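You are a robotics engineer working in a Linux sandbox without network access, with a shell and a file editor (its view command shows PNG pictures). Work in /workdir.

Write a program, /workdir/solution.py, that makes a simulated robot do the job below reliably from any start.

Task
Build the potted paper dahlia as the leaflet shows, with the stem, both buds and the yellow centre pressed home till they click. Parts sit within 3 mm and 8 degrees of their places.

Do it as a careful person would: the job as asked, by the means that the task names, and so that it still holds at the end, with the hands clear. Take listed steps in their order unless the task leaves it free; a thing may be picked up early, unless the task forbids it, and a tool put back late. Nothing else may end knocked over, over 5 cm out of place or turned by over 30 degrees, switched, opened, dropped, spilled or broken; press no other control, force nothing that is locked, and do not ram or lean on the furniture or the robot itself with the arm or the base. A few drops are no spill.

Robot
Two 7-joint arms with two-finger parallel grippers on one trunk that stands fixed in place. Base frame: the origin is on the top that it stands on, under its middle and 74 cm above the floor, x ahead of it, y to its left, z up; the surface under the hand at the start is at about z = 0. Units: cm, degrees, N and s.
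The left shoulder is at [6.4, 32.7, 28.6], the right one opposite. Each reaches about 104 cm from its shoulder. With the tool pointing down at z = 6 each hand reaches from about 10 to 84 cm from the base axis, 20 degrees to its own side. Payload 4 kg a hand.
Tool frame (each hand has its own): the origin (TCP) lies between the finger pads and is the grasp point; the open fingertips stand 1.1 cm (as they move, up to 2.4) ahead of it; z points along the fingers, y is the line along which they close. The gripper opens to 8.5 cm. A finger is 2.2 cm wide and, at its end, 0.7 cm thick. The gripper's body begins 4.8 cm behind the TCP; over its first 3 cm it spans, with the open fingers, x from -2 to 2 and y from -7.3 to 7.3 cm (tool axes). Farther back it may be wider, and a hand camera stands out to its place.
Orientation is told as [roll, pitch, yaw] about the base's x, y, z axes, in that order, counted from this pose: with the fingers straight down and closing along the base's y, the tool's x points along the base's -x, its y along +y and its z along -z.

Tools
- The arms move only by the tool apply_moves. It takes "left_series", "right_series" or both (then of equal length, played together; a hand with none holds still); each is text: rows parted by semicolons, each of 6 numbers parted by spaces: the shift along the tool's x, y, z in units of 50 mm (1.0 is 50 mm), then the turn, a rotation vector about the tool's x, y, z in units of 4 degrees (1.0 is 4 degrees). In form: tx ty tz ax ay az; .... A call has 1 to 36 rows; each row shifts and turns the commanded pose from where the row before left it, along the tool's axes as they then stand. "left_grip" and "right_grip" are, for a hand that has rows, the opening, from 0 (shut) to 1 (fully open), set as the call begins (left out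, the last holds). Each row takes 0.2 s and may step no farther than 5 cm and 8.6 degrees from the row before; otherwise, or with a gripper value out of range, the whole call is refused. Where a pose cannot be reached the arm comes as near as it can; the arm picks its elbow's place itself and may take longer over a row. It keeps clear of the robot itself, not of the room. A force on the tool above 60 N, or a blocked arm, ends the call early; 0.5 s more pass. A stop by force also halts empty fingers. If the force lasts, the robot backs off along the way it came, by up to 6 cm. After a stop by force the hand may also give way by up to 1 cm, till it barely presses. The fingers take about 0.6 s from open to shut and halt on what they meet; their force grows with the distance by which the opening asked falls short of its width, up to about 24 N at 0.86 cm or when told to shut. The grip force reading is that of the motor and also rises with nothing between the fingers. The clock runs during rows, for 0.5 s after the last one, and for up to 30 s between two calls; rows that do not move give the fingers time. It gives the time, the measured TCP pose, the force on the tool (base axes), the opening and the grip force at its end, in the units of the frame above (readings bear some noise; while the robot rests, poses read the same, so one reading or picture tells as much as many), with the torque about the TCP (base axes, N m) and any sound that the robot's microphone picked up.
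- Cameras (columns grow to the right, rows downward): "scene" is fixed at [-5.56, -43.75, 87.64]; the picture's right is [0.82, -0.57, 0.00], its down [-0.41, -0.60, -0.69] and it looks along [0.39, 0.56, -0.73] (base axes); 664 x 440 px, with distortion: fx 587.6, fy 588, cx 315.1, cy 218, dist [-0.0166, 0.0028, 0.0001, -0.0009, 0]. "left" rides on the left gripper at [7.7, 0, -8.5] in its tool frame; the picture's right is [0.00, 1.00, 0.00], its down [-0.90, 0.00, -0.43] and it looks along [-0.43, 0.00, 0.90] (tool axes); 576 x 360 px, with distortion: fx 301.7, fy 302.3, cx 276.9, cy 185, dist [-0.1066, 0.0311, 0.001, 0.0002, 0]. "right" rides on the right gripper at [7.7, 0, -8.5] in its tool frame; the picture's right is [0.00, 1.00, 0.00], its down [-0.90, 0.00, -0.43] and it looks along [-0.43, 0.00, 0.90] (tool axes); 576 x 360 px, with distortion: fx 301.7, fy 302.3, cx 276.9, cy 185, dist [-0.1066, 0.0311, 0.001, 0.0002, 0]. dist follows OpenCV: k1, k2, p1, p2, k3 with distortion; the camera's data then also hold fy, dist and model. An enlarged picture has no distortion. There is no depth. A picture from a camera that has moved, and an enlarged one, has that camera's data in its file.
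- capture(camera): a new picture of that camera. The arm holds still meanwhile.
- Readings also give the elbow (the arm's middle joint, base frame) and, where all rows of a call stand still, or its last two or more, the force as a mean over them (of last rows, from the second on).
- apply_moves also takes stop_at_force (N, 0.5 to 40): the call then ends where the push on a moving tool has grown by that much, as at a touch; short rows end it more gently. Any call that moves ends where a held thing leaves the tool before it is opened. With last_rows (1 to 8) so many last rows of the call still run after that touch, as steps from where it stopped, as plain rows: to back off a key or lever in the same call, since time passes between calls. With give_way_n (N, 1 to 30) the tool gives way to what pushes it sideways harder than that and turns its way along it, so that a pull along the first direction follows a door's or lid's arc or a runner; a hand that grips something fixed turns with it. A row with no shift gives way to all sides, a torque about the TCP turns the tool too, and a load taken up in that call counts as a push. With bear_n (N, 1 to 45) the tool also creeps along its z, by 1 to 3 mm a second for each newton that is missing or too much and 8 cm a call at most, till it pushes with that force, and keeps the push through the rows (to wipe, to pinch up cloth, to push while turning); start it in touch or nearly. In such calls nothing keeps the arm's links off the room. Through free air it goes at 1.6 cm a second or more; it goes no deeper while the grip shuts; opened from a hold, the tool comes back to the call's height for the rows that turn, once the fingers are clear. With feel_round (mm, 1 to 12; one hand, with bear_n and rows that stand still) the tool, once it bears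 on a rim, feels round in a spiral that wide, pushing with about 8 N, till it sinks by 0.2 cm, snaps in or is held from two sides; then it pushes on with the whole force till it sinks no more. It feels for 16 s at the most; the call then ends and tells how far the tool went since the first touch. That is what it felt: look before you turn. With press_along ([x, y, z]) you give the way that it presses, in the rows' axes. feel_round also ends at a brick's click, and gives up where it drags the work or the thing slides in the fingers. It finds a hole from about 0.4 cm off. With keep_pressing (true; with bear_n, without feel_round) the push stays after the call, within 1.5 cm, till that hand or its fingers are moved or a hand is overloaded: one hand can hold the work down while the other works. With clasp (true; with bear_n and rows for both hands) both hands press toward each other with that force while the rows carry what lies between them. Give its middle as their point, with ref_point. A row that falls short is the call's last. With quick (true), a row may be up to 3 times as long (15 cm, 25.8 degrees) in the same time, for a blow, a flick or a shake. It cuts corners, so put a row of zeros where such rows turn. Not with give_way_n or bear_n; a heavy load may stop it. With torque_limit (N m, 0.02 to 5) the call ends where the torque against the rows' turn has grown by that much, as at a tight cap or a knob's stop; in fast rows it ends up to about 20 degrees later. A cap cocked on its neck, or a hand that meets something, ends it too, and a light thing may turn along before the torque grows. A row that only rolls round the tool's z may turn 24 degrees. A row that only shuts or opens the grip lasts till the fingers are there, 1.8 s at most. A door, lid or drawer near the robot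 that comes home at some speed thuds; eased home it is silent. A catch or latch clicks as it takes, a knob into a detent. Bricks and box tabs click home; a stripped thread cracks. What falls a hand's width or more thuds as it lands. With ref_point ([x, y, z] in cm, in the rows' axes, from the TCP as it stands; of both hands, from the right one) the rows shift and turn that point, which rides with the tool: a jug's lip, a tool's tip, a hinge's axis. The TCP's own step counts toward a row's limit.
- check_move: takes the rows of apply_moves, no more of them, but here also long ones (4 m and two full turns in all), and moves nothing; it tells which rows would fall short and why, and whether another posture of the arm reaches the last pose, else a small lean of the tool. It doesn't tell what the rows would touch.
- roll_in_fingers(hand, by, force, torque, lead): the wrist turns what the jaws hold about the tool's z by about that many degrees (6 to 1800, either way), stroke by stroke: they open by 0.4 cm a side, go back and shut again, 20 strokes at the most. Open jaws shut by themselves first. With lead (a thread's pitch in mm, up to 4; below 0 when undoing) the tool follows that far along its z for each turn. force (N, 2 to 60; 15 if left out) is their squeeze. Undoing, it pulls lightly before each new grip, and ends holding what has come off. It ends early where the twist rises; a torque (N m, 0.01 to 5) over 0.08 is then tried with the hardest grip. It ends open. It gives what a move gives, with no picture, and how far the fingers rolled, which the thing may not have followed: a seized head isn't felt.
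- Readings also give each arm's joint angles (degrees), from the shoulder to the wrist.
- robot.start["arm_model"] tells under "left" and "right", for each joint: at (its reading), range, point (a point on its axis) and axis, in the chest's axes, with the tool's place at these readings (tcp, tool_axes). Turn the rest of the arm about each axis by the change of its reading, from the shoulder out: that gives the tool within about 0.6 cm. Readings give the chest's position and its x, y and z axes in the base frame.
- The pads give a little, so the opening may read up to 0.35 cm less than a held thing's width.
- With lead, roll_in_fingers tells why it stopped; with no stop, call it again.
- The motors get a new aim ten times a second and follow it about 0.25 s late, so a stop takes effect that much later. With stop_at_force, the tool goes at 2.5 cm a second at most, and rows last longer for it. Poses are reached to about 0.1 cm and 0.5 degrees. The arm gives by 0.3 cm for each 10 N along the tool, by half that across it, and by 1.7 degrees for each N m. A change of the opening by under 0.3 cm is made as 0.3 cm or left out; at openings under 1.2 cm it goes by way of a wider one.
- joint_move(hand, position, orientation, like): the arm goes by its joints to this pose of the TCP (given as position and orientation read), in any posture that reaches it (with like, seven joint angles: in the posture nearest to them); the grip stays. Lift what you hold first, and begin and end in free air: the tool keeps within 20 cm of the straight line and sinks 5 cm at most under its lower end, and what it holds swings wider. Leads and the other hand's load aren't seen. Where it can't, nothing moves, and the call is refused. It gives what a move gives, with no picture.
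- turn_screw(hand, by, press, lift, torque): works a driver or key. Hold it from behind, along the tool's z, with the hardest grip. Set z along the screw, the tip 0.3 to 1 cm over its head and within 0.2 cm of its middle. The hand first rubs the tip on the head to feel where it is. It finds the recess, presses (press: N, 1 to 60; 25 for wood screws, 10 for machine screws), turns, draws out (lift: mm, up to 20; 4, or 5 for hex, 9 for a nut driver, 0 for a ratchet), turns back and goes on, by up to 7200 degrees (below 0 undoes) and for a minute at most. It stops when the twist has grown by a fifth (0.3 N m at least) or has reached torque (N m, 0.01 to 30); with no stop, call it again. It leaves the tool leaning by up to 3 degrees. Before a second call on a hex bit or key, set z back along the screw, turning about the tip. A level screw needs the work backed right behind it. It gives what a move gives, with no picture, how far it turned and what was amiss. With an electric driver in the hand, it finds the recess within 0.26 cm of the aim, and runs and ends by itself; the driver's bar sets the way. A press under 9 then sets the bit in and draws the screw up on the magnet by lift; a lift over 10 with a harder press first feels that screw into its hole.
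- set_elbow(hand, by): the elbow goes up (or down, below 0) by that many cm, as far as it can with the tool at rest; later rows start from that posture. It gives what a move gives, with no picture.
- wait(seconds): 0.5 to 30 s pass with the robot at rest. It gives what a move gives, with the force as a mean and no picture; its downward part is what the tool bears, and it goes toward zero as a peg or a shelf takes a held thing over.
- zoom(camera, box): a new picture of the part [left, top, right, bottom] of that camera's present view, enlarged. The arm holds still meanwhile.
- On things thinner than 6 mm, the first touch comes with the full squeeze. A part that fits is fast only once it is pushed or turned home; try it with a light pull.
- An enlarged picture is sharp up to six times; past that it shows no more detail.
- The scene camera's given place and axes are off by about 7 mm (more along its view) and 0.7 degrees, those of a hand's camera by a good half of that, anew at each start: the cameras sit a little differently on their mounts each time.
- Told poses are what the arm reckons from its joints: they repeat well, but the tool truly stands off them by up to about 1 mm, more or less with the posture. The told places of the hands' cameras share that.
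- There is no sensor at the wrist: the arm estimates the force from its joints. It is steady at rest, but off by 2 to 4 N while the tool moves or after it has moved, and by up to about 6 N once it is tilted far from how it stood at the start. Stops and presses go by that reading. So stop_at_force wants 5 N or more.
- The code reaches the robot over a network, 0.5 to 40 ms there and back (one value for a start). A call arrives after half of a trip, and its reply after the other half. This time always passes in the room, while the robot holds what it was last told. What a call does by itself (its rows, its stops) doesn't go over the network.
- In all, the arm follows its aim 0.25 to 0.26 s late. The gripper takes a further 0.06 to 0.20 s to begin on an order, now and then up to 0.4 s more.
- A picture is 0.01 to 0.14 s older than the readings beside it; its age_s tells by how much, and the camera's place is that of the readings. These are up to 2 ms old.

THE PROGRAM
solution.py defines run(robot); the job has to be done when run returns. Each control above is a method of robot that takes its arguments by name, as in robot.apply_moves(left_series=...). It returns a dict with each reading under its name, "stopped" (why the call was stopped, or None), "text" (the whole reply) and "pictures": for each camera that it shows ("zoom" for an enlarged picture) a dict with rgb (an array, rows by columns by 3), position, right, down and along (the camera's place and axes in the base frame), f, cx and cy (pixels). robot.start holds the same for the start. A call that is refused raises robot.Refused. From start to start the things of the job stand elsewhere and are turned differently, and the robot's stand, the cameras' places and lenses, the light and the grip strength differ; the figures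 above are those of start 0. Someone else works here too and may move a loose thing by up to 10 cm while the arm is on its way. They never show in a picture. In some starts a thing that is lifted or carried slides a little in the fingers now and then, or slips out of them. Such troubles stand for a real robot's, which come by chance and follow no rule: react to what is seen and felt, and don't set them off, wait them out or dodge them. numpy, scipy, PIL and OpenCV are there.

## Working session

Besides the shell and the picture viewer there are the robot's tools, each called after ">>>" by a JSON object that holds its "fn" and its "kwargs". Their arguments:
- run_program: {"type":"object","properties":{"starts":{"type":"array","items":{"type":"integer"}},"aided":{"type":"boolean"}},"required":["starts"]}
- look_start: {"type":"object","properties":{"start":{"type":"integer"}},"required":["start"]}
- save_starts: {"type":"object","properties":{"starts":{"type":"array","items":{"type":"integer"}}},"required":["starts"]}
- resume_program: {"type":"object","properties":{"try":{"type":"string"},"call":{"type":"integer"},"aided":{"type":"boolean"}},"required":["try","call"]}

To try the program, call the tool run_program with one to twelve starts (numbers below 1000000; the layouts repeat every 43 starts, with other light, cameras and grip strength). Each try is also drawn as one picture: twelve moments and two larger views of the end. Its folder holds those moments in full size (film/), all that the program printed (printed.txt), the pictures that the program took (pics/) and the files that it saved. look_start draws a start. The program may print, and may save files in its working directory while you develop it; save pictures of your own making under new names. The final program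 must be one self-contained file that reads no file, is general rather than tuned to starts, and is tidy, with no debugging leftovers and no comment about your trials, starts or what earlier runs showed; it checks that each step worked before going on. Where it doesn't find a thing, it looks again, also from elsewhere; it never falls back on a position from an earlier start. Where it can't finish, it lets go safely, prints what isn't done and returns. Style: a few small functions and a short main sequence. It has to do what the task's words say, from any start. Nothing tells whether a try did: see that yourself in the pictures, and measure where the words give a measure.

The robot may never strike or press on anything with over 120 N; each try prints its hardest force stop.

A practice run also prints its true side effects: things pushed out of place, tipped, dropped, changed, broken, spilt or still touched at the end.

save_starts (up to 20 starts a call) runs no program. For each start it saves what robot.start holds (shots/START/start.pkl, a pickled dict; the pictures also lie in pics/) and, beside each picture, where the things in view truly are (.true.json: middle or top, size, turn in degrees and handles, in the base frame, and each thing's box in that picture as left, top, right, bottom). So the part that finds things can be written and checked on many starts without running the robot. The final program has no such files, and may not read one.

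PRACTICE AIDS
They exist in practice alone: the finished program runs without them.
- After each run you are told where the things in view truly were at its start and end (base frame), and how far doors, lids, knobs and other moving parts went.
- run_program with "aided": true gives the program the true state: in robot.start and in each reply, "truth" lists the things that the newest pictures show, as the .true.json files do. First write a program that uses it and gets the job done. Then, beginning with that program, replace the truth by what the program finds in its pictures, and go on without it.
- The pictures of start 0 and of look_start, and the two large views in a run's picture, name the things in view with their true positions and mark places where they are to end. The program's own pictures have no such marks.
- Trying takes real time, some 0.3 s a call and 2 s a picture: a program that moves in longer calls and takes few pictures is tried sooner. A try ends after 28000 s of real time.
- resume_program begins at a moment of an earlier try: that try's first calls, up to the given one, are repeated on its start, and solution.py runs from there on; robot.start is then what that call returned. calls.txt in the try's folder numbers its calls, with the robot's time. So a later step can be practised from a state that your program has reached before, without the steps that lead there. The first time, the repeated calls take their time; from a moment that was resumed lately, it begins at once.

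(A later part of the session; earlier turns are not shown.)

```bash
cd /workdir; cat src/d_edges.py src/e_find.py dbg.py
```

```text
# ---------------------------------------------------------------- fitting shapes to the edges in pictures

RANDOM = np.random.default_rng(0)
OPPONENT = np.array([[0.33, 0.34, 0.33], [1.2, -1.2, 0], [0.4, 0.4, -0.8]], np.float32)  # brightness, red, yellow
TINTS = np.array([[1, -1, 0], [0, 1, -1], [0.33, 0.34, 0.33]], np.float32)  # red, yellow, brightness
Colour = namedtuple("Colour", "red yellow spread darkest", defaults=[-9])  # in logarithms, counted from the wood's


class View:
    """An enlarged picture, so one without distortion, with its camera's place and the tint of the wood in it."""

    def __init__(self, picture, eye, axes, wood):
        self.eye, self.axes, self.wood = eye, axes, wood
        self.focus, self.middle = picture["f"], np.array([picture["cx"], picture["cy"]])
        self.rgb = picture["rgb"].astype(np.float32)
        self.colours = np.log(self.rgb + 20) @ OPPONENT.T
        self.tints = np.log(cv2.GaussianBlur(self.rgb, None, 0.7) + 8) @ TINTS.T
        self.slopes = {}

    def mask(self, colour):
        red, yellow, light = np.moveaxis(self.tints - self.wood, -1, 0)
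        like = (np.hypot(red - colour.red, yellow - colour.yellow) < colour.spread) & (light > colour.darkest)
        return like.astype(np.float32)

    def pixels(self, points):
        ahead = (points - self.eye) @ self.axes
        return self.middle + self.focus * ahead[..., :2] / np.maximum(ahead[..., 2:], 0.1)

    def shows(self, pixels):
        """Whether pixels lie in the picture and clear of the open fingers."""
        across, down = np.moveaxis(pixels - self.middle, -1, 0) / self.focus
        return ((pixels > 1) & (pixels + 2 < self.rgb.shape[1::-1])).all(-1) & ((down < 0.16) | (abs(across) < 0.36))

    def sample(self, image, pixels):
        flat = np.resize(pixels.astype(np.float32), (pixels.size // 2048 + 1, 1024, 2))
        values = cv2.remap(image, flat, None, cv2.INTER_LINEAR).reshape((-1,) + image.shape[2:])
        return values[:pixels.size // 2].reshape(pixels.shape[:-1] + image.shape[2:])

    def edginess(self, points, tangents, blur):
        """From 0 to 1: how clear an edge runs through each point along its tangent."""
        if blur not in self.slopes:
            smooth = cv2.GaussianBlur(self.colours, None, blur) * (2.5 * blur / 8)
            du, dv = cv2.Sobel(smooth, -1, 1, 0), cv2.Sobel(smooth, -1, 0, 1)
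            peak = cv2.dilate(np.sqrt((du * du + dv * dv).sum(2)), np.ones((5, 5)))
            self.slopes[blur] = np.dstack([(du * du).sum(2), (du * dv).sum(2), (dv * dv).sum(2), peak])
        pixels = self.pixels(points)
        u, v = np.moveaxis(unit(self.pixels(points + 0.01 * tangents) - pixels + 1e-9), -1, 0)
        uu, uv, vv, peak = np.moveaxis(self.sample(self.slopes[blur], pixels), -1, 0)
        across = np.maximum(uu * v * v - 2 * uv * u * v + vv * u * u, 0)
        step = np.maximum(np.sqrt(across) - 0.7 * np.sqrt(np.maximum(uu + vv - across, 0)), 0)
        return step / (peak + 0.2)


def freedoms(shifts=(), turns=()):
    """The shifts and turns (vectors, each of a likely size) by which a shape may be off, as rows of six."""
    return np.array([np.r_[v, 0, 0, 0] for v in shifts] + [np.r_[0, 0, 0, v] for v in turns])


def fit(view, edges, pivot, free, rounds=18, count=400):
    """Moves a shape till it lies on the edges in a view; `edges(eye)` gives its visible points and their tangents.

    Draws trial motions round the best so far, ever closer. Returns the turn about the pivot, the shift and how well
    the edges match, from 0 to 1.
    """
    mean, spread = np.zeros(len(free)), np.eye(len(free))
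    for i in range(rounds):
        trials = np.r_[[mean], RANDOM.multivariate_normal(mean, spread, count * (1 + 3 * (i == 0)))]
        motions = trials @ free
        shifts, turns = motions[:, None, :3], Rotation.from_rotvec(motions[:, 3:], degrees=True).as_matrix()
        points, tangents = edges(pivot + (view.eye - pivot - shifts[0, 0]) @ turns[0])
        points, tangents = pivot + shifts + (points - pivot) @ turns.swapaxes(1, 2), tangents @ turns.swapaxes(1, 2)
        scatter = np.median(view.pixels(points[:40]).std(0).max(-1)) if points.size else 1
        blur = min((1.2, 2, 3, 4.5), key=lambda b: abs(b - scatter / 3))
        match = view.edginess(points, tangents, blur).sum(1) / max(points.shape[1], 30)
        best = trials[np.argsort(0.004 * (trials ** 2).sum(1) - match)[:count // 16]]
        spread = 0.75 * np.atleast_2d(np.cov(best.T)) + 0.25 * spread
        mean = best.mean(0)
    return turns[0], shifts[0, 0], match[0]


def straight_edges(lines, count=12):
    """Points and tangents along lines given by their ends."""
    starts, ends = np.moveaxis(np.array(lines, float), 1, 0)
    points = np.linspace(starts, ends, count)
    return points.reshape(-1, 3), np.broadcast_to(unit(ends - starts), points.shape).reshape(-1, 3)


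# A round shape: its profile as (height, radius), the stretches of height whose flanks are smooth, and its sharp rims.
Shape = namedtuple("Shape", "profile flanks rims")


def hub(top):
    return Shape([(0, 0.9), (top - 0.11, 0.9)], [], [(0.25, 0.9), (top, 0.85), (top, 0.425), (top - 0.1, 0.325)])


def dowel(seat):
    """What stands out of the stack of hubs, with the heights counted from the table."""
    return Shape([(0, 0.85), (seat - 0.01, 0.85), (seat, 0.3), (DOWEL_TOP - 0.2, 0.3), (DOWEL_TOP, 0.15)],
                 [(seat, DOWEL_TOP)], [(seat, 0.85), (DOWEL_TOP - 0.2, 0.3), (DOWEL_TOP, 0.15)])


def socket(bore):
    return Shape([(0, 0), (1, 0)], [], [(POT.length, bore + 0.32), (POT.length - 0.1, bore)])


SOCKETS = {STEM: socket(0.41), BUD: socket(0.315)}
SHAPES = {
    STEM: Shape([(0, 0.2), (0.25, 0.39), (2.09, 0.39), (2.1, 0.68), (2.5, 0.68), (2.9, 0.48), (8.2, 0.48), (8.9, 0.9),
                 (9.09, 0.9), (9.1, 0.3), (15.8, 0.3)], [(0, 2), (2.9, 8.2)],
                [(0, 0.2), (0.25, 0.39), (2.1, 0.68), (9.09, 0.9), (9.1, 0.3)]),
    BUD: Shape([(0, 0.12), (0.25, 0.3), (1.79, 0.3), (1.8, 0.55), (2, 0.55), (2.4, 0.35), (3.45, 0.35), (4.15, 0.7),
                (4.6, 0.95), (5.6, 1.2), (6.3, 0.5)], [(0, 1.8), (1.8, 4.15)],
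               [(0, 0.12), (0.25, 0.3), (1.8, 0.55), (4.15, 0.7)]),
    CENTRE: Shape([(0, 0.9), (1.4, 0.9), (2.2, 1.1), (2.55, 0.7), (2.8, 0.1)], [(0, 1.4), (1.4, 2.8)],
                  [(0, 0.9), (2.2, 1.1)]),
    LEAF: hub(1.3), LARGE: hub(1.4), MEDIUM: hub(1.4), SMALL: hub(1.4)}


def round_edges(shape, pose, eye):
    """Points and tangents of the edges that a round shape shows to an eye."""
    heights, radii = np.array(shape.profile).T
    away = pose.foot - eye
    depth = away @ pose.axis
    back = unit(away - depth * pose.axis)
    frame = np.array([back, np.cross(pose.axis, back), pose.axis])
    points, tangents = [np.zeros((0, 3))], [np.zeros((0, 3))]
    for low, high in shape.flanks:
        s = np.linspace(low + 0.03, high - 0.03, int(4 + 9 * (high - low) ** 0.6))
        r = np.interp(s, heights, radii)
        slope = (np.interp(s + 0.02, heights, radii) - r) / 0.02
        cos = (slope * (depth + s) - r) / (away @ back)
        for sin in np.sqrt(np.maximum(1 - cos ** 2, 0)) * [[1], [-1]]:
            points.append(np.c_[r * cos, r * sin, s][abs(cos) < 1])
            tangents.append(np.c_[slope * cos, slope * sin, 1 + 0 * s][abs(cos) < 1])
    for s, r in shape.rims:
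        a = np.linspace(0, 2 * np.pi, int(20 + 30 * r ** 0.5), endpoint=False)
        points.append(np.c_[r * np.cos(a), r * np.sin(a), s + 0 * a])
        tangents.append(np.c_[-np.sin(a), np.cos(a), 0 * a])
    points, tangents = np.concatenate(points), np.concatenate(tangents)
    sight = points + np.geomspace(0.12, 14, 30)[:, None, None] * unit(-frame @ away - points)
    hidden = np.hypot(sight[..., 0], sight[..., 1]) < np.interp(sight[..., 2], heights, radii, 0, 0) - 0.015
    return pose.foot + points[~hidden.any(0)] @ frame, tangents[~hidden.any(0)] @ frame


def fit_round(view, shape, pose, pivot, free):
    """The pose of a round shape that matches the view best, and how well."""
    turned, shift, match = fit(view, lambda eye: round_edges(shape, pose, eye), pivot, free)
    return Pose(pivot + shift + turned @ (pose.foot - pivot), turned @ pose.axis), match


def level_circles(middles, radius, count=24):
    spokes = turn(UP, np.linspace(0, 360, count, endpoint=False)) @ X
    return np.concatenate([m + radius * spokes for m in middles]), np.tile(np.cross(UP, spokes), (len(middles), 1))


def fit_level(view, parts, pivot, slack, yaws):
    """Fits level edges, given round a pivot, starting from each of the yaws; gives the pivot, the turn and the match."""
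    fits = []
    for first in turn(UP, yaws):
        points, tangents = (np.concatenate(part) @ first.T for part in zip(*parts))
        free = freedoms([slack * X, slack * Y], [min(30 * slack, 12) * UP])
        turned, shift, match = fit(view, lambda eye: (pivot + points, tangents), pivot, free)
        fits.append((pivot + shift, turned @ first, match))
    return max(fits, key=lambda found: found[2])


def fit_pot(view, middle, slack, yaws):
    """The pot's middle on the table, the direction of its row of sockets, and how well they match the view."""
    sides = np.outer([-1, 1], SOCKET_PITCH * X)
    parts = level_circles(sides, 0.32), level_circles(sides, 0.63), level_circles([0 * X], 0.73), level_circles([0 * X], 5.15, 40)
    top, turned, match = fit_level(view, parts, middle + POT.length * UP, slack, yaws)
    return top * (1, 1, 0), turned @ X, match


def fit_block(view, middle):
    """The direction of the drilled block, from the outline of its top and its spare holes."""
    corners = np.array([(9.2, 2.2, 0), (-9.2, 2.2, 0), (-9.2, -2.2, 0), (9.2, -2.2, 0)])
    parts = straight_edges(np.stack([corners, np.roll(corners, 1, 0)], 1)), level_circles([7 * X, -7 * X], 0.36, 12)
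    return fit_level(view, parts, middle * (1, 1, 0) + 2.8 * UP, 0.3, np.arange(0, 180, 20))[1] @ X


def fit_camera(view):
    """The true place and axes of a hand's camera, from its view of the open finger pads; all in the tool's axes."""
    pad = np.array([[(-1.1, 0.03, -0.6), (-1.1, 0.03, -3.5)], [(1.1, 0.175, -0.6), (1.1, 0.175, -3.5)],
                    [(1.1, 0.69, -0.6), (1.1, 0.69, -3.5)], [(1.1, 0.2, -3.75), (1.1, 0.65, -3.75)],
                    [(-0.5, 0, -0.02), (0.5, 0, -0.02)], [(1, 0.15, -0.14), (1, 0.65, -0.14)],
                    [(-0.9, 0, -3.75), (0.9, 0, -3.75)]]) + (0, 4.26, 1.1)
    edges = straight_edges(np.r_[pad, pad * (1, -1, 1)])
    turned, shift, _ = fit(view, lambda eye: edges, np.zeros(3), freedoms(0.3 * np.eye(3), 0.4 * np.eye(3)), 24)
    return turned.T @ (view.eye - shift), turned.T @ view.axes


# ---------------------------------------------------------------- finding things by their colours

WOOD, PAPER, CLAY = Colour(0, 0, 0.24), Colour(-0.19, -0.32, 0.15, -0.3), Colour(0.22, -0.04, 0.14)
RED, ORANGE, PINK = Colour(1.15, -0.6, 0.5), Colour(0.6, 0.55, 0.4), Colour(0.32, -0.39, 0.24)
YELLOW, GREEN = Colour(0.03, 1.2, 0.55), Colour(-0.58, 0.35, 0.45)
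LEAFY, MOSS = Colour(-0.7, 0.58, 0.22), Colour(-0.34, 0.13, 0.14)

# A mark is a colour, the stretch of a part's axis and the level radii round that where it shows, and its least share.
MARKS = {
    POT: [(MOSS, (7.4, 7.4), (2, 4.9), 1), (CLAY, (7.5, 7.5), (5.4, 5.4), 0.8), (WOOD, (3, 3), (8, 9), 0.5)],
    LEAF: [(LEAFY, (0.7, 0.7), (1.5, 5), 1), (MOSS, (1.3, 1.3), (0.5, 0.7), 0.3), (WOOD, (0, 0), (8.5, 9), 0.5)],
    LARGE: [(RED, (1.2, 1.2), (1.5, 6), 1), (GREEN, (1.4, 1.4), (0.4, 0.7), 0.6), (WOOD, (1, 1), (8, 9), 0.5)],
    MEDIUM: [(ORANGE, (1.4, 1.4), (1.5, 4.5), 1), (GREEN, (1.4, 1.4), (0.4, 0.7), 0.6), (WOOD, (1, 1), (6, 7), 0.5)],
    SMALL: [(PINK, (1.5, 2.4), (1.4, 2.2), 1), (WOOD, (1.6, 1.6), (3.2, 3.6), 0.7)],
    BUD: [(ORANGE, (5.3, 5.3), (0.2, 0.8), 1), (WOOD, (0, 4), (2, 2.5), 0.6), (GREEN, (2.2, 4), (0, 0.1), 1)],
    CENTRE: [(YELLOW, (1.4, 1.4), (0.3, 0.9), 1), (WOOD, (1.4, 1.4), (2.1, 2.5), 0.7)],
    STEM: [(GREEN, (2.4, 9), (0, 0.2), 1), (WOOD, (12.5, 15.5), (0, 0), 0.8), (WOOD, (-3, 0), (0, 0), 0.4),
           (WOOD, (2, 9), (1.7, 1.7), 0.8), (WOOD, (4, 7), (3, 4), 0.8)]}
# How parts rest on the table, if not upright on it: the height of the foot and the tilt of the axis.
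RESTS = {STEM: [(0.7, 0)], BUD: [(0.2, 79)], CENTRE: [(0.9, 84)]}
TABLE = np.stack(np.meshgrid(np.arange(-24, 76, 0.4), np.arange(-72, 72, 0.4), 0), -1).reshape(-1, 3)
SPIRAL = turn(UP, 137.5 * np.arange(24)) @ X


def placements(views, marks, places, yaws):
    """The scores, places and yaws at which the colours in the views agree with marks (colour, points, least share)."""
    places, yaws = np.repeat(places, len(yaws), 0), np.tile(yaws, len(places))
    scores = np.ones(len(places))
    for colour, points, least in marks:
        points = places[:, None] + points @ turn(UP, yaws).swapaxes(1, 2)
        hits = seen = 0
        for view in views:
            pixels = view.pixels(points)
            shown = view.shows(pixels)
            hits, seen = hits + (view.sample(view.mask(colour), pixels) * shown).mean(1), seen + shown.mean(1)
        share = hits / np.maximum(seen, 0.6)
        scores = scores * np.minimum(share / least, 1 + share / 20)
        scores, places, yaws = (values[scores > 0.4] for values in (scores, places, yaws))
    return scores, places, yaws


def sightings(view, kind):
    """The rough pose of each thing in a view that has the colours of this kind of part, the likeliest first."""
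    found = []
    for height, tilt in RESTS.get(kind, [(0, 0)]):
        axis = turn(Y, tilt) @ UP
        key = np.mean(MARKS[kind][0][1]) * axis
        marks = [(colour, np.outer(np.linspace(*along, 24), axis) + np.linspace(*radii, 24)[:, None] * SPIRAL - key, least)
                 for colour, along, radii, least in MARKS[kind]]
        places = placements([view], [(marks[0][0], marks[0][1][::8], 1)], TABLE + (height + key[2]) * UP, [0])[1]
        places = placements([view], marks[:2], places, [0])[1] if kind is BUD else places
        scores, places, yaws = placements([view], marks, places, np.arange(0, 360, 10 if tilt else 360))
        while scores.any():
            best = scores.argmax()
            near = np.linalg.norm(places - places[best], axis=1) < 2.5
            middle, turned = places[near & (scores > 0.9 * scores[best])].mean(0), turn(UP, yaws[best])
            found.append((scores[best], Pose(middle - turned @ key, turned @ axis)))
            scores[near] = 0
    return [pose for score, pose in sorted(found, key=lambda sighting: -sighting[0])]


def find_leaflet(views):
    """The leaflet as posts, if it stands ahead of the robot; it is known by where its white sheet meets the wood."""
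    edge, face = np.outer(np.linspace(-20.5, 20.5, 24), Y), np.array([0.45, 0, 0.89])
    ends = np.outer(np.tile([-1, 1], 6), Y)
    rim = placements(views, [(PAPER, 0 * SPIRAL[:1], 1), (WOOD, 1.5 * SPIRAL[:12], 0.6)], TABLE[TABLE[:, 0] > 20], [0])[1]
    marks = [(WOOD, edge - 0.8 * X, 0.9), (PAPER, edge + 0.7 * face, 0.9), (PAPER, edge + 9 * face, 0.5),
             (WOOD, 22.5 * ends + 1.5 * X, 0.8), (PAPER, 20.2 * ends + np.outer(np.linspace(1, 6, 12), face), 0.8)]
    scores, places, yaws = placements(views, marks, rim, np.arange(-50, 51, 2))
    best = scores >= 0.97 * scores.max(initial=0)
    return leaflet_posts(places[best].mean(0), turn(UP, yaws[best].mean()) @ X) if scores.any() else []




# ================= development logging =================
import pickle as _pk, functools as _ft, time as _tm, traceback as _tb
_S=dict(n=0,truth={},ctx=[],t=0,calls=0,views=[])
_NAMES={'dahlia stem':STEM,'dahlia bud':BUD,'leaf ring':LEAF,'large petal ring':LARGE,'medium petal ring':MEDIUM,'small petal ring':SMALL,'dahlia centre':CENTRE,'plaster-filled pot':POT}
def _log(*a):
    with open('log.txt','a') as f: print(f"[{_S['calls']:3d} {_S['t']:4.0f}]",*a,file=f)
def _r(v,n=2): return '('+' '.join(f'{x:.{n}f}' for x in np.atleast_1d(v))+')'
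class _Spy:
    def __init__(s,r): s._r=r; s.start=r.start; s.Refused=r.Refused
    def __getattr__(s,name):
        def f(**k):
            try: d=getattr(s._r,name)(**k)
            except s._r.Refused as e: _S['calls']+=1; _log('REFUSED',name,str(e)[:150]); raise
            _S['calls']+=1; _S['t']=d.get('time_s',_S['t'])
            if 'pictures' in d and d['pictures']: _S['truth']=d.get('truth') or []
            h='left' if any(x.startswith('left') for x in k) or k.get('hand')=='left' else 'right'
            if name not in('zoom','wait') and (d['stopped'] or d.get('heard') or 'bear_n' in k and k['bear_n']>1 ):
                _log('   ',h,{a:b for a,b in k.items() if a in('bear_n','feel_round','stop_at_force')},_r(d[h+'_position']),'F',_r(d[h+'_wrist_force'],0),'gap',d[h+'_finger_gap'],'heard',d.get('heard'),'|',str(d['stopped']).replace('the force on the tool changed by as much as was asked','FORCE').split(';')[0][:90],*[f'{a}={b}' for a,b in d.items() if 'felt' in a or 'feel' in a])
            return d
        return f
_look=Hand.look
def _look2(self,points=None,margin=0):
    v=_look(self,points,margin); _S['n']+=1; v.n=_S['n']; v.truth=_S['truth']; v.tool=self.pose()
    _pk.dump(dict(rgb=v.rgb.astype(np.uint8),f=v.focus,cx=v.middle[0],cy=v.middle[1],eye=v.eye,axes=v.axes,wood=v.wood,truth=v.truth,pose=v.tool,hand=self.name,ctx=list(_S['ctx']),load=self.load and (self.load.kind.name,*self.load.held)),open(f'v{v.n:03d}.pkl','wb'))
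    return v
Hand.look=_look2
def _true(name,near):
    T=[t for t in _S['truth'] if _NAMES.get(t['name']) is name]
    return min(T,key=lambda t:np.linalg.norm(t['centre']-near)) if T else None
_fr=fit_round
def fit_round(view,shape,pose,pivot,free):
    p,q=_fr(view,shape,pose,pivot,free)
    with open('fits.pkl','ab') as f: _pk.dump(dict(views=[view.n],shape=tuple(shape),guess=tuple(pose),pivot=pivot,free=free,pose=tuple(p),match=q,ctx=list(_S['ctx'])),f)
    if _S.get('fit',(0,))[0]!=view.n or q>_S['fit'][2]: _S['fit']=(view.n,p,q)
    return p,q
_fc=fit_camera
def fit_camera(v):
    r=_fc(v); _S['n']+=1
    _pk.dump(dict(rgb=v.rgb.astype(np.uint8),f=v.focus,cx=v.middle[0],cy=v.middle[1],eye=v.eye,axes=v.axes,wood=None,ctx=['cal'],mount=r),open(f"v{_S['n']:03d}.pkl",'wb')); return r
_sq=Hand.squeeze
def _sq2(s,w):
    g=_sq(s,w); _log('   squeezed gap',g,'force',s.read('finger_force')); return g
Hand.squeeze=_sq2
def _cmp(kind,p):
    c=p.at(kind.length/2); t=_true(kind,c)
    return f"mid {_r(c)} tilt {angle(p.axis,UP):.0f} az {np.degrees(np.arctan2(-p.axis[1],-p.axis[0])):.0f}"+(f" ERR {_r(c-t['centre'])} tilt {t['tilt']} yaw {t['yaw']}" if t else '')
def _wrap(name,after=None,before=None):
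    f=globals()[name]
    def g(*a,**k):
        _S['ctx'].append(name)
        try:
            if before: before(*a,**k)
            r=f(*a,**k)
            if after: after(r,*a,**k)
            return r
        except Trouble as e:
            if not getattr(e,'seen',0): _log('TROUBLE',name,e); e.seen=1
            raise
        finally: _S['ctx'].pop()
    globals()[name]=g
_wrap('measure',lambda r,h,k,g,s,*a:_log(f"measure v{_S['n']}",h.name,k.name,s,f'q {r[1]:.2f}',_cmp(k,r[0])))
def _cg(r,h):
    k,held=h.load[:2]; P,A=h.pose(); c=P+A@held.at(k.length/2); t=_true(k,c)
    _log(f"grip v{_S['n']}",k.name,f"q {_S['fit'][2]:.2f}",'F',h.read('finger_force'),'gap',h.read('finger_gap'),'at',_r(held.at(k.hold)),'lean',_r([np.degrees(np.arctan2(-held.axis[0],-held.axis[2])),np.degrees(np.arcsin(held.axis[1]))],1),f"tilt {angle(A@held.axis,UP):.0f}",*(['TRUE',_r((t['centre']-P)@A),'tilt',t['tilt'],'err',_r((c-t['centre'])@A)] if t else []))
_wrap('check_grip',_cg)
def _ss(r,h,seat,mouth):
    t=_true(POT,seat.foot) if h.load.kind is STEM else _true(STEM,seat.foot) if h.load.kind is not BUD else None
    _log(f"seat v{_S['n']}",f'q {r[1]:.2f}',_r(r[0].foot),'moved',_r(r[0].foot-seat.foot),'ERR '+_r((r[0].foot-t['centre'])[:2])+f" tilt {t['tilt']}" if t else '')
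_wrap('sight_seat',_ss)
_wrap('take',before=lambda b,p,held,v:_log('TAKE',p.kind.name,v.side,f'cost {v.cost:.1f} lean {np.degrees(np.arctan2(-held.axis[0],-held.axis[2])):.0f}',_r(v.path[-1],1)))
_wrap('carry',lambda r,*a,**k:_log(f'carried cost {r[1].cost:.1f}',_r(r[1].path[-1],1)))
_wrap('enter',lambda r,*a:_log('entered',_r(a[1].read('position')+a[1].pose()[1]@a[1].load.held.foot-r.foot)))
_wrap('fit_pot',lambda r,*a:_log(f"pot v{_S['n']}",_r(r[0]),_r(r[1]),f'q {r[2]:.2f}'))
_wrap('put_down',before=lambda b,h,s,v:_log('PUT DOWN',h.load.kind.name,_r(s.foot,1)))
for _n in ('build_in','recover','make_room'): _wrap(_n)
_run=run
def run(robot):
    t0=_tm.time()
    try: _run(_Spy(robot))
    except Exception: _log(_tb.format_exc()); raise
    finally: _log('END real',round(_tm.time()-t0),'cpu',round(_tm.process_time()),'pictures',_S['n'])
```

```bash
cd /workdir; ls runs | tail -8; for s in 1 3 4 5; do echo == $s; wc runs/027_start$s/log.txt; grep -n -i "snap\|crack\|thud" runs/027_start$s/log.txt | cut -c1-260; done
```

```text
026_start6
026_start7
026_start8
026_start9
027_start1
027_start3
027_start4
027_start5
== 1
  125  2667 13151 runs/027_start1/log.txt
42:[ 99  187]     right {'bear_n': 30} (28.80 -5.27 16.93) F (-5 -4 31) gap 0.6 heard snap | None
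57:[133  258]     left {'bear_n': 16} (26.40 -8.20 13.61) F (4 -1 16) gap 0.0 heard snap | None
71:[165  317]     left {'bear_n': 16} (31.07 -2.40 13.53) F (-3 1 15) gap 0.0 heard snap | None
124:[307  590]     left {'bear_n': 16} (29.30 -4.61 24.32) F (-2 -1 16) gap 0.0 heard snap | None
== 3
  129  2726 13501 runs/027_start3/log.txt
33:[ 76  171]     right {'bear_n': 30} (28.86 -17.32 16.99) F (-2 -1 25) gap 0.59 heard snap | None
48:[110  249]     left {'bear_n': 16} (29.77 -13.83 13.60) F (-2 -2 15) gap 0.0 heard snap | None
62:[143  318]     right {'bear_n': 13} (28.53 -21.28 13.34) F (2 -0 15) gap 0.0 heard snap | None
128:[318  646]     right {'bear_n': 10} (28.95 -18.19 24.47) F (1 1 9) gap 0.0 heard snap | None
== 4
  54 1140 5474 runs/027_start4/log.txt
32:[ 75  124]     left {'bear_n': 30} (35.43 10.93 16.94) F (-4 2 31) gap 0.61 heard snap | None
47:[108  187]     left {'bear_n': 16} (38.08 13.72 13.32) F (2 -3 16) gap 0.0 heard snap | None
== 5
  121  2710 13413 runs/027_start5/log.txt
18:[ 46   96]     left {'bear_n': 30} (24.74 -17.45 17.83) F (-3 6 30) gap 0.56 heard snap | None
33:[ 80  162]     right {'bear_n': 16} (28.34 -18.70 13.61) F (-4 1 15) gap 0.0 heard snap | None
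47:[111  241]     left {} (20.15 -16.98 13.75) F (-3 -2 4) gap 0.0 heard snap | None
```

```bash
cd /workdir; sed -n 1,70p runs/027_start5/log.txt | cut -c1-200
```

```text
[  8   27] measure v4 left large ring 0.5 q 0.46 mid (36.66 2.63 1.36) tilt 0 az -180 ERR (-0.14 -0.07 0.06) tilt 0 yaw -142.0
[  9   27] measure v5 left bud 0.5 q 0.40 mid (4.71 16.04 0.78) tilt 79 az 22 ERR (-0.49 -0.26 -0.02) tilt 79 yaw 22.0
[ 10   27] measure v6 left stem 0.5 q 0.45 mid (9.92 1.35 8.60) tilt 0 az -180 ERR (-0.28 -0.15 0.00) tilt 0 yaw 79.0
[ 18   42] pot v11 (24.98 -17.06 0.00) (-0.98 0.19 0.00) q 0.62
[ 19   42] measure v12 right leaf ring 0.5 q 0.54 mid (32.14 -47.79 0.65) tilt 0 az -180 ERR (-0.46 0.61 -0.05) tilt 0 yaw -6.0
[ 20   42] measure v13 right small ring 0.5 q 0.43 mid (17.19 -37.30 1.60) tilt 0 az -180 ERR (0.09 0.60 0.00) tilt 0 yaw 42.0
[ 21   42] measure v14 right bud 0.5 q 0.40 mid (11.17 -18.00 0.78) tilt 79 az 90 ERR (0.07 0.40 -0.02) tilt 79 yaw 90.0
[ 22   42] measure v15 right centre 0.5 q 0.45 mid (1.49 -25.60 1.05) tilt 84 az -64 ERR (0.09 0.70 0.05) tilt 84 yaw -63.0
[ 25   51] measure v17 right medium ring 0.5 q 0.52 mid (4.13 -46.00 1.60) tilt 0 az -180 ERR (0.33 0.30 0.00) tilt 0 yaw 112.0
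[ 25   51] TAKE stem 1 cost 0.4 lean -0 (9.9 1.3 13.0)
[ 29   64] measure v18 left stem 0.3 q 0.49 mid (10.07 1.56 8.62) tilt 0 az -180 ERR (-0.13 0.06 0.02) tilt 0 yaw 79.0
[ 34   70] grip v19 stem q 0.37 F 40.8 gap 0.59 at (-0.00 0.00 -0.08) lean (-0.1 -0.1) tilt 0 TRUE (-0.10 -0.10 4.48) tilt 0 err (0.09 0.11 -0.16)
[ 36   73] grip v20 stem q 0.40 F 41.1 gap 0.59 at (-0.03 -0.00 -0.05) lean (0.0 -0.1) tilt 0 TRUE (-0.08 -0.06 4.48) tilt 0 err (0.05 0.07 -0.12)
[ 38   78] grip v21 stem q 0.43 F 40.8 gap 0.59 at (-0.04 -0.01 -0.05) lean (0.1 -0.2) tilt 0 TRUE (-0.11 -0.07 4.49) tilt 0 err (0.08 0.07 -0.14)
[ 40   86] carried cost 0.7 (24.9 -17.0 17.7)
[ 42   87] seat v22 q 0.66 (24.75 -17.35 5.40) moved (-0.23 -0.29 0.00) ERR (-0.15 0.15) tilt 0
[ 43   87] grip v23 stem q 0.38 F 41.0 gap 0.59 at (-0.05 -0.01 -0.04) lean (0.1 -0.2) tilt 0 TRUE (-0.20 -0.13 4.41) tilt 0 err (0.17 0.14 -0.05)
[ 46   96]     left {'bear_n': 30} (24.74 -17.45 17.83) F (-3 6 30) gap 0.56 heard snap | None
[ 47   98] entered (0.06 -0.03 0.17)
[ 50  103] TAKE bud -1 cost 0.6 lean -68 (2.5 15.2 2.7)
[ 54  119] measure v24 right bud 0.3 q 0.50 mid (4.97 16.28 0.77) tilt 79 az 21 ERR (-0.23 -0.02 -0.03) tilt 79 yaw 22.0
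[ 59  126]    squeezed gap 2.41 force 11.2
[ 60  126] grip v25 bud q 0.45 F 11.2 gap 2.41 at (-0.21 -0.01 1.47) lean (-68.4 0.8) tilt 79 TRUE (-2.33 -0.07 2.23) tilt 79 err (0.16 0.03 0.02)
[ 62  127] grip v26 bud q 0.42 F 10.7 gap 2.41 at (-0.20 -0.01 1.47) lean (-68.6 0.8) tilt 79 TRUE (-2.31 -0.08 2.21) tilt 79 err (0.16 0.04 0.04)
[ 64  130] grip v27 bud q 0.51 F 10.0 gap 2.35 at (-0.22 -0.03 1.43) lean (-67.8 1.4) tilt 79 TRUE (-2.28 -0.13 2.19) tilt 78 err (0.12 0.05 0.03)
[ 66  139] carried cost 2.9 (28.6 -18.8 11.7)
[ 68  140] seat v28 q 0.64 (27.92 -18.01 5.70) moved (0.22 -0.10 0.00) 
[ 69  140] grip v29 bud q 0.50 F 9.8 gap 2.35 at (-0.33 -0.06 1.55) lean (-67.7 2.9) tilt 2 TRUE (-2.18 -0.27 2.20) tilt 2 err (-0.09 0.10 0.15)
[ 71  144] entered (-0.03 0.02 0.79)
[ 75  151]     right {'stop_at_force': 6} (28.52 -18.72 13.83) F (-4 0 1) gap 0.0 heard None | stopped in row 16 (right hand): FORCE
[ 76  153]     right {'bear_n': 10} (28.43 -18.70 13.73) F (-5 1 11) gap 0.0 heard None | None
[ 78  157]     right {'bear_n': 13} (28.33 -18.72 13.67) F (-4 1 14) gap 0.0 heard None | None
[ 80  162]     right {'bear_n': 16} (28.34 -18.70 13.61) F (-4 1 15) gap 0.0 heard snap | None
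[ 83  166] TAKE bud 1 cost 15.6 lean 68 (11.4 -20.4 2.7)
[ 87  189] measure v30 left bud 0.3 q 0.45 mid (11.12 -18.30 0.77) tilt 79 az 90 ERR (0.02 0.10 -0.03) tilt 79 yaw 90.0
[ 92  196]    squeezed gap 2.41 force 12.2
[ 93  196] grip v31 bud q 0.44 F 12.2 gap 2.41 at (0.02 -0.06 1.75) lean (68.6 3.6) tilt 80 TRUE (2.01 -0.16 2.38) tilt 79 err (-0.04 -0.03 0.13)
[ 95  197] grip v32 bud q 0.24 F 11.8 gap 2.41 at (0.01 0.01 1.72) lean (67.4 -0.2) tilt 78 TRUE (2.01 -0.16 2.32) tilt 79 err (-0.06 0.17 0.21)
[ 97  200] grip v33 bud q 0.45 F 11.7 gap 2.41 at (0.02 -0.06 1.77) lean (70.2 3.7) tilt 81 TRUE (1.99 -0.19 2.35) tilt 79 err (0.01 0.00 0.13)
[ 98  200] REFUSED joint_move it found no way there; nothing moved
[101  220] carried cost 0.0 (20.4 -16.9 11.6)
[103  221] seat v34 q 0.50 (22.04 -16.92 5.70) moved (0.02 -0.03 0.00) 
[104  221] grip v35 bud q 0.24 F 10.1 gap 2.35 at (0.01 -0.07 1.71) lean (66.9 0.4) tilt 5 TRUE (2.28 -0.21 2.26) tilt 3 err (-0.33 0.12 0.27)
[106  224]     left {'stop_at_force': 6} (20.45 -16.87 13.43) F (-2 -0 0) gap 2.41 heard None | stopped in row 7 (left hand): FORCE
[107  236]     left {'bear_n': 8, 'feel_round': 5} (20.66 -16.59 11.21) F (-1 1 -2) gap 2.35 heard None | stopped in row 3 (left hand): it sank and bears again, or is held from two sides
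[108  238] entered (0.24 0.32 -0.45)
[111  241]     left {} (20.15 -16.98 13.75) F (-3 -2 4) gap 0.0 heard snap | None
[112  242]     left {'stop_at_force': 6} (20.19 -16.92 13.78) F (-3 1 -0) gap 0.0 heard None | stopped in row 4 (left hand): FORCE
[113  245]     left {'bear_n': 10} (20.19 -16.92 13.73) F (-4 -1 10) gap 0.0 heard None | None
[115  249]     left {'bear_n': 13} (20.21 -16.92 13.75) F (-5 -1 12) gap 0.0 heard None | None
[117  253]     left {'bear_n': 16} (20.22 -16.96 13.73) F (-5 1 16) gap 0.0 heard None | None
[119  257]     left {'bear_n': 19} (20.23 -16.94 13.72) F (-4 1 19) gap 0.0 heard None | None
[121  262]     left {'bear_n': 22} (20.25 -16.95 13.71) F (-5 2 23) gap 0.0 heard None | None
[123  266]     left {'bear_n': 25} (20.25 -16.97 13.70) F (-3 2 25) gap 0.0 heard None | None
[125  270]     left {'bear_n': 28} (20.26 -16.97 13.70) F (-5 1 27) gap 0.0 heard None | None
[126  272] TROUBLE build_in the bud does not click home
[138  294] measure v39 right bud 0.5 q 0.19 mid (19.20 -22.11 0.80) tilt 79 az -83 ERR (-2.60 -5.41 -8.00) tilt 0 yaw -167.0
[144  313] measure v42 left bud 0.5 q 0.13 mid (18.66 -26.91 0.80) tilt 79 az 112 ERR (-3.14 -10.21 -8.00) tilt 0 yaw -167.0
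[145  313] measure v43 left bud 0.5 q 0.13 mid (28.22 -28.63 0.80) tilt 79 az 60 ERR (0.52 -10.53 -8.00) tilt 0 yaw -61.0
[148  318] measure v45 left bud 0.5 q 0.13 mid (16.40 -22.02 0.80) tilt 79 az 94 ERR (-5.40 -5.32 -8.00) tilt 0 yaw -167.0
[149  318] measure v46 left bud 0.5 q 0.13 mid (25.72 -25.10 0.80) tilt 79 az -0 ERR (-1.98 -7.00 -8.00) tilt 0 yaw -61.0
[152  327] measure v48 left bud 0.5 q 0.15 mid (21.50 -23.09 0.80) tilt 79 az 176 ERR (-0.30 -6.39 -8.00) tilt 0 yaw -167.0
[153  327] measure v49 left bud 0.5 q 0.14 mid (27.95 -26.87 0.80) tilt 79 az -179 ERR (0.25 -8.77 -8.00) tilt 0 yaw -61.0
[157  345] measure v51 right bud 0.5 q 0.13 mid (18.17 -11.90 0.80) tilt 79 az -109 ERR (-3.63 4.80 -8.00) tilt 0 yaw -167.0
[160  349] measure v53 right bud 0.5 q 0.11 mid (16.76 -14.42 0.80) tilt 79 az 52 ERR (-5.04 2.28 -8.00) tilt 0 yaw -167.0
[177  414] measure v61 right bud 0.5 q 0.12 mid (21.83 -9.99 0.80) tilt 79 az -163 ERR (0.03 6.71 -8.00) tilt 0 yaw -167.0
[180  425] measure v63 right bud 0.5 q 0.11 mid (16.07 -16.93 0.80) tilt 79 az 74 ERR (-5.73 -0.23 -8.00) tilt 0 yaw -167.0
[183  428] measure v65 right bud 0.5 q 0.12 mid (21.21 -18.84 0.80) tilt 79 az -138 ERR (-0.59 -2.14 -8.00) tilt 0 yaw -167.0
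[183  428] TROUBLE build_in the bud is nowhere to be seen
[193  452] measure v69 right bud 0.5 q 0.09 mid (18.58 -18.39 0.80) tilt 79 az 93 ERR (-3.22 -1.69 -8.00) tilt 0 yaw -167.0
```

```bash
cd /workdir; grep -n "centre\|TROUBLE" runs/027_start3/log.txt | cut -c1-200; echo; tail -12 runs/027_start4/log.txt | cut -c1-200; grep -n "measure" runs/027_start4/log.txt | head -12 | cut -c1-200
```

```text
3:[ 11   28] measure v6 left centre 0.5 q 0.22 mid (68.63 17.93 1.05) tilt 84 az -6 ERR (27.73 47.53 0.05) tilt 84 yaw 110.0
101:[254  519] TAKE centre 1 cost 1.5 lean -70 (66.9 18.1 2.7)
102:[257  536] measure v75 left centre 0.3 q 0.22 mid (68.42 18.62 1.04) tilt 84 az -18 ERR (27.52 48.22 0.04) tilt 84 yaw 110.0
103:[260  539] measure v77 left centre 0.5 q 0.19 mid (68.04 18.64 1.05) tilt 84 az -17 ERR (27.14 48.24 0.05) tilt 84 yaw 110.0
104:[260  539] TROUBLE take the centre is no longer where it was
105:[264  547] measure v79 left centre 0.5 q 0.22 mid (68.54 17.90 1.05) tilt 84 az -4 ERR (27.64 47.50 0.05) tilt 84 yaw 110.0
106:[267  552] measure v81 left centre 0.5 q 0.22 mid (70.07 26.30 1.05) tilt 84 az 90 ERR (29.17 55.90 0.05) tilt 84 yaw 110.0
107:[267  552] TAKE centre 1 cost 0.8 lean -70 (70.1 24.6 2.7)
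108:[270  558] measure v82 left centre 0.3 q 0.18 mid (69.12 27.19 1.06) tilt 84 az 93 ERR (28.22 56.79 0.06) tilt 84 yaw 110.0
109:[272  561] TROUBLE take the centre is no longer where it was
110:[276  564] measure v85 left centre 0.5 q 0.22 mid (68.57 17.96 1.05) tilt 84 az -6 ERR (27.67 47.56 0.05) tilt 84 yaw 110.0
111:[276  564] TAKE centre 1 cost 1.6 lean -70 (66.9 18.1 2.7)
112:[279  574] measure v86 left centre 0.3 q 0.22 mid (68.38 18.63 1.05) tilt 84 az -18 ERR (27.48 48.23 0.05) tilt 84 yaw 110.0
113:[282  576] measure v88 left centre 0.5 q 0.19 mid (68.07 18.62 1.05) tilt 84 az -17 ERR (27.17 48.22 0.05) tilt 84 yaw 110.0
114:[282  576] TROUBLE take the centre is no longer where it was
115:[286  584] measure v90 left centre 0.5 q 0.22 mid (68.60 17.98 1.05) tilt 84 az -4 ERR (27.70 47.58 0.05) tilt 84 yaw 110.0
116:[289  589] measure v92 left centre 0.5 q 0.21 mid (69.34 26.71 1.05) tilt 84 az 1 ERR (28.44 56.31 0.05) tilt 84 yaw 110.0
117:[294  600] measure v94 right centre 0.5 q 0.48 mid (40.89 -29.45 1.05) tilt 84 az 109 ERR (-0.01 0.15 0.05) tilt 84 yaw 110.0
118:[294  600] TAKE centre -1 cost 0.0 lean -70 (41.5 -31.1 2.7)
119:[297  610] measure v95 right centre 0.3 q 0.46 mid (40.89 -29.77 1.05) tilt 84 az 109 ERR (-0.01 -0.17 0.05) tilt 84 yaw 110.0
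120:[302  616] grip v96 centre q 0.39 F 43.7 gap 2.2 at (-0.52 0.02 1.79) lean (-69.7 0.3) tilt 84 TRUE (-1.35 -0.06 2.03) tilt 84 err (0.08 0.08 0.03)
121:[304  617] grip v97 centre q 0.42 F 43.8 gap 2.2 at (-0.52 0.01 1.79) lean (-70.1 0.0) tilt 84 TRUE (-1.39 -0.07 2.07) tilt 84 err (0.12 0.08 -0.01)
122:[306  620] grip v98 centre q 0.41 F 43.9 gap 2.2 at (-0.52 0.00 1.79) lean (-69.8 -0.1) tilt 84 TRUE (-1.35 -0.06 2.06) tilt 84 err (0.08 0.06 -0.00)
125:[311  633] grip v100 centre q 0.40 F 44.1 gap 2.2 at (-0.56 0.00 1.83) lean (-70.2 0.1) tilt 0 TRUE (-1.38 -0.06 2.16) tilt 1 err (0.07 0.06 -0.05)

[ 99  169] entered (0.05 0.02 0.79)
[103  176]     left {'stop_at_force': 6} (38.10 13.83 13.55) F (2 -0 2) gap 0.0 heard None | stopped in row 16 (left hand): FORCE
[104  178]     left {'bear_n': 10} (38.09 13.77 13.47) F (2 -1 10) gap 0.0 heard None | None
[106  183]     left {'bear_n': 13} (38.03 13.68 13.37) F (2 -2 13) gap 0.0 heard None | None
[108  187]     left {'bear_n': 16} (38.08 13.72 13.32) F (2 -3 16) gap 0.0 heard snap | None
[111  192] TROUBLE build_in no hand can bring the bud to its place
[112  194] TROUBLE build_in no hand can bring the bud to its place
[113  195] TROUBLE build_in no hand can bring the bud to its place
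[114  197] TROUBLE build_in no hand can bring the bud to its place
[115  199] TROUBLE build_in no hand can bring the bud to its place
[116  201] TROUBLE build_in no hand can bring the bud to its place
[118  206] END real 252 cpu 28 pictures 41
2:[ 10   14] measure v5 left leaf ring 0.5 q 0.54 mid (22.78 30.58 0.65) tilt 0 az -180 ERR (0.08 -0.62 -0.05) tilt 0 yaw 87.0
3:[ 11   14] measure v6 left medium ring 0.5 q 0.47 mid (18.84 2.00 1.60) tilt 0 az -180 ERR (-0.16 -0.20 0.00) tilt 0 yaw 10.0
4:[ 12   14] measure v7 left small ring 0.5 q 0.47 mid (39.65 27.27 1.61) tilt 0 az -180 ERR (0.05 -0.33 0.01) tilt 0 yaw -175.0
5:[ 13   14] measure v8 left bud 0.5 q 0.46 mid (37.83 -3.84 0.79) tilt 79 az 44 ERR (-0.07 -0.34 -0.01) tilt 80 yaw -11.0
6:[ 14   14] measure v9 left centre 0.5 q 0.49 mid (46.19 -1.23 1.05) tilt 84 az -47 ERR (-0.01 -0.23 0.05) tilt 84 yaw -47.0
7:[ 15   14] measure v10 left stem 0.5 q 0.12 mid (37.44 -3.65 8.60) tilt 0 az -180 ERR (-2.16 11.85 -0.00) tilt 0 yaw -86.0
8:[ 16   14] measure v11 left stem 0.5 q 0.06 mid (28.64 31.06 8.60) tilt 0 az -180 ERR (-10.96 46.56 -0.00) tilt 0 yaw -86.0
9:[ 19   23] measure v13 left stem 0.5 q 0.12 mid (28.67 34.08 8.60) tilt 0 az -180 ERR (-10.93 49.58 -0.00) tilt 0 yaw -86.0
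10:[ 20   23] measure v14 left stem 0.5 q 0.10 mid (30.44 28.93 8.60) tilt 0 az -180 ERR (-9.16 44.43 -0.00) tilt 0 yaw -86.0
11:[ 21   23] measure v15 left stem 0.5 q 0.08 mid (24.70 37.01 8.60) tilt 0 az -180 ERR (-14.90 52.51 -0.00) tilt 0 yaw -86.0
12:[ 22   23] measure v16 left stem 0.5 q 0.15 mid (19.33 35.32 8.60) tilt 0 az -180 ERR (-20.27 50.82 0.00) tilt 0 yaw -86.0
13:[ 28   33] measure v20 right large ring 0.5 q 0.49 mid (17.19 -14.87 1.36) tilt 0 az -180 ERR (-0.01 0.03 0.06) tilt 0 yaw 165.0
```

```bash
cd /workdir; cat slides.py; python3 slides.py '026_*' | cut -c1-220 | head -50; grep -h "left the tool" runs/02[5-7]*/log.txt | cut -c1-170
```

```text
import sys,re,glob
for f in sorted(glob.glob(f'runs/{sys.argv[1]}/log.txt'),key=lambda f:int(f.split('start')[1].split('/')[0])):
    out=[];cur=None
    for l in open(f):
        if 'TAKE' in l: cur=[l[11:].split()[1][:4]]; out.append(cur)
        m=re.search(r'grip v.* F ([\d.]+) .*TRUE \((\S+) (\S+) (\S+)\) tilt (\d+)',l)
        if m and cur: cur.append((float(m[1]),float(m[2]),float(m[4])))
        if 'left the tool' in l and cur: cur.append('LEFT'+('p' if 'bear_n' in l else '!!'))
        if 'crack' in l and cur: cur.append('CRACK'+('p' if 'bear_n' in l else ''))
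    s=''
    for c in out:
        T=[x for x in c[1:] if isinstance(x,tuple)]
        s+=' | '+c[0]
        if T: s+=f" F{T[0][0]:.0f}"+(f">{T[-1][0]:.0f}" if abs(T[-1][0]-T[0][0])>3 else '')+''.join(f" ({t[1]-T[0][1]:.1f},{t[2]-T[0][2]:.1f})" if max(abs(t[1]-T[0][1]),abs(t[2]-T[0][2]))>.17 else ' .' for t in T[1:])
        s+=''.join(' '+x for x in c[1:] if isinstance(x,str))
    print(f.split('start')[1].split('/')[0],s)
0  | stem F22 (-0.1,2.0) (-0.0,2.0) (-0.1,2.1) | bud F18 . . . LEFTp | bud F18 . . . LEFT!! | bud F18 . .
1  | bud F18 . . | cent F31 . . | stem F29 . . . | bud F16 . . . LEFTp | bud F17 . . . LEFTp | bud | bud | bud
2  | cent F36 . . | stem F34 . . . | bud F16 . . . LEFT!! LEFTp | bud F17 . . LEFT!! | bud F18 . . . LEFTp
3  | stem F42 . . . | bud F21 . . . LEFTp
4  | cent F23 . . | stem F22 . . . | bud F22>3 . . . LEFTp
5  | stem F41 . . . | bud F23 . . (0.8,-0.2) LEFT!! CRACK LEFTp
6  | cent F38 . . | stem F36 (-0.0,1.5) (0.0,1.6) (0.0,1.9) | bud F19 . . . | bud F17 . . . LEFTp | bud
7  | stem F32 . . . | bud F17 . . . LEFTp
8  | stem F31 . . (-0.2,-0.1) | bud F14 . . . LEFTp
9  | stem F31 . . . | bud F16 . . . LEFTp
10  | stem F27 . . . | bud F17 . . (0.2,0.0) LEFTp | bud F16 LEFT!! LEFT!!
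11  | cent F26 . . | stem F24 . . . | bud F20 . . . | bud F13 . . . LEFTp | bud | bud
[ 79  168]     right {'bear_n': 26} (42.53 10.92 9.12) F (-2 0 3) gap 1.59 heard snap | stopped in row 10 (right hand): the held thing left the tool
[136  310]     right {} (42.67 10.59 14.71) F (-2 -2 1) gap 1.53 heard None | stopped in row 2 (right hand): the held thing left the tool
[128  254]     left {'bear_n': 26} (25.14 -8.38 10.75) F (3 -1 -3) gap 0.8 heard None | stopped in row 7 (left hand): the held thing left the tool
[244  602]     left {'bear_n': 26} (25.63 -8.35 9.36) F (2 0 -0) gap 1.88 heard snap | stopped in row 10 (left hand): the held thing left the tool
[ 80  155]     right {'bear_n': 26} (18.32 17.74 9.22) F (6 -2 -3) gap 1.73 heard None | stopped in row 7 (right hand): the held thing left the tool
[234  702]     right {} (45.97 -0.67 2.81) F (2 0 -1) gap 2.41 heard None | stopped in row 1 (right hand): the held thing left the tool
[237  705]     right {} (45.97 -0.63 6.85) F (2 1 -1) gap 1.87 heard None | stopped in row 3 (right hand): the held thing left the tool
[123  253]     left {'bear_n': 26} (24.13 10.00 9.13) F (2 -3 -2) gap 1.78 heard snap | stopped in row 9 (left hand): the held thing left the tool
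[ 86  157]     right {} (28.77 -4.61 2.87) F (1 2 1) gap 2.33 heard None | stopped in row 1 (right hand): the held thing left the tool
[100  180]     right {'bear_n': 26} (17.69 10.29 9.52) F (3 -2 2) gap 1.64 heard None | stopped in row 9 (right hand): the held thing left the tool
[293  790]     left {} (43.84 9.37 39.62) F (1 1 -0) gap 1.92 heard thud, thud | stopped (left hand): the held thing left the tool
[319  840]     left {'bear_n': 26} (18.83 19.33 11.14) F (-1 -1 2) gap 1.64 heard None | stopped in row 10 (left hand): the held thing left the tool
[ 81  178]     left {'bear_n': 26} (30.62 -12.96 9.38) F (-2 -3 1) gap 2.87 heard snap | stopped in row 10 (left hand): the held thing left the tool
[ 99  179]     left {'bear_n': 26} (38.35 14.32 9.89) F (2 -0 -2) gap 2.29 heard None | stopped in row 5 (left hand): the held thing left the tool
[ 58  130]     right {} (2.99 15.58 2.83) F (-0 1 1) gap 2.32 heard crack | stopped in row 1 (right hand): the held thing left the tool
[ 75  160]     right {'bear_n': 34} (28.74 -21.03 10.39) F (-4 0 2) gap 1.43 heard None | stopped in row 9 (right hand): the held thing left the tool
[129  271]     right {'bear_n': 1} (38.50 -5.76 9.57) F (2 -1 1) gap 1.75 heard None | stopped in row 2 (right hand): the held thing left the tool
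[ 79  164]     right {'bear_n': 26} (37.42 -5.78 10.88) F (1 -2 -1) gap 1.76 heard None | stopped in row 9 (right hand): the held thing left the tool
[ 77  160]     right {'bear_n': 26} (41.98 5.35 9.33) F (3 -1 0) gap 1.83 heard None | stopped in row 8 (right hand): the held thing left the tool
[ 79  153]     right {'bear_n': 26} (16.97 16.07 9.02) F (-2 -2 -0) gap 1.75 heard snap | stopped in row 9 (right hand): the held thing left the tool
```

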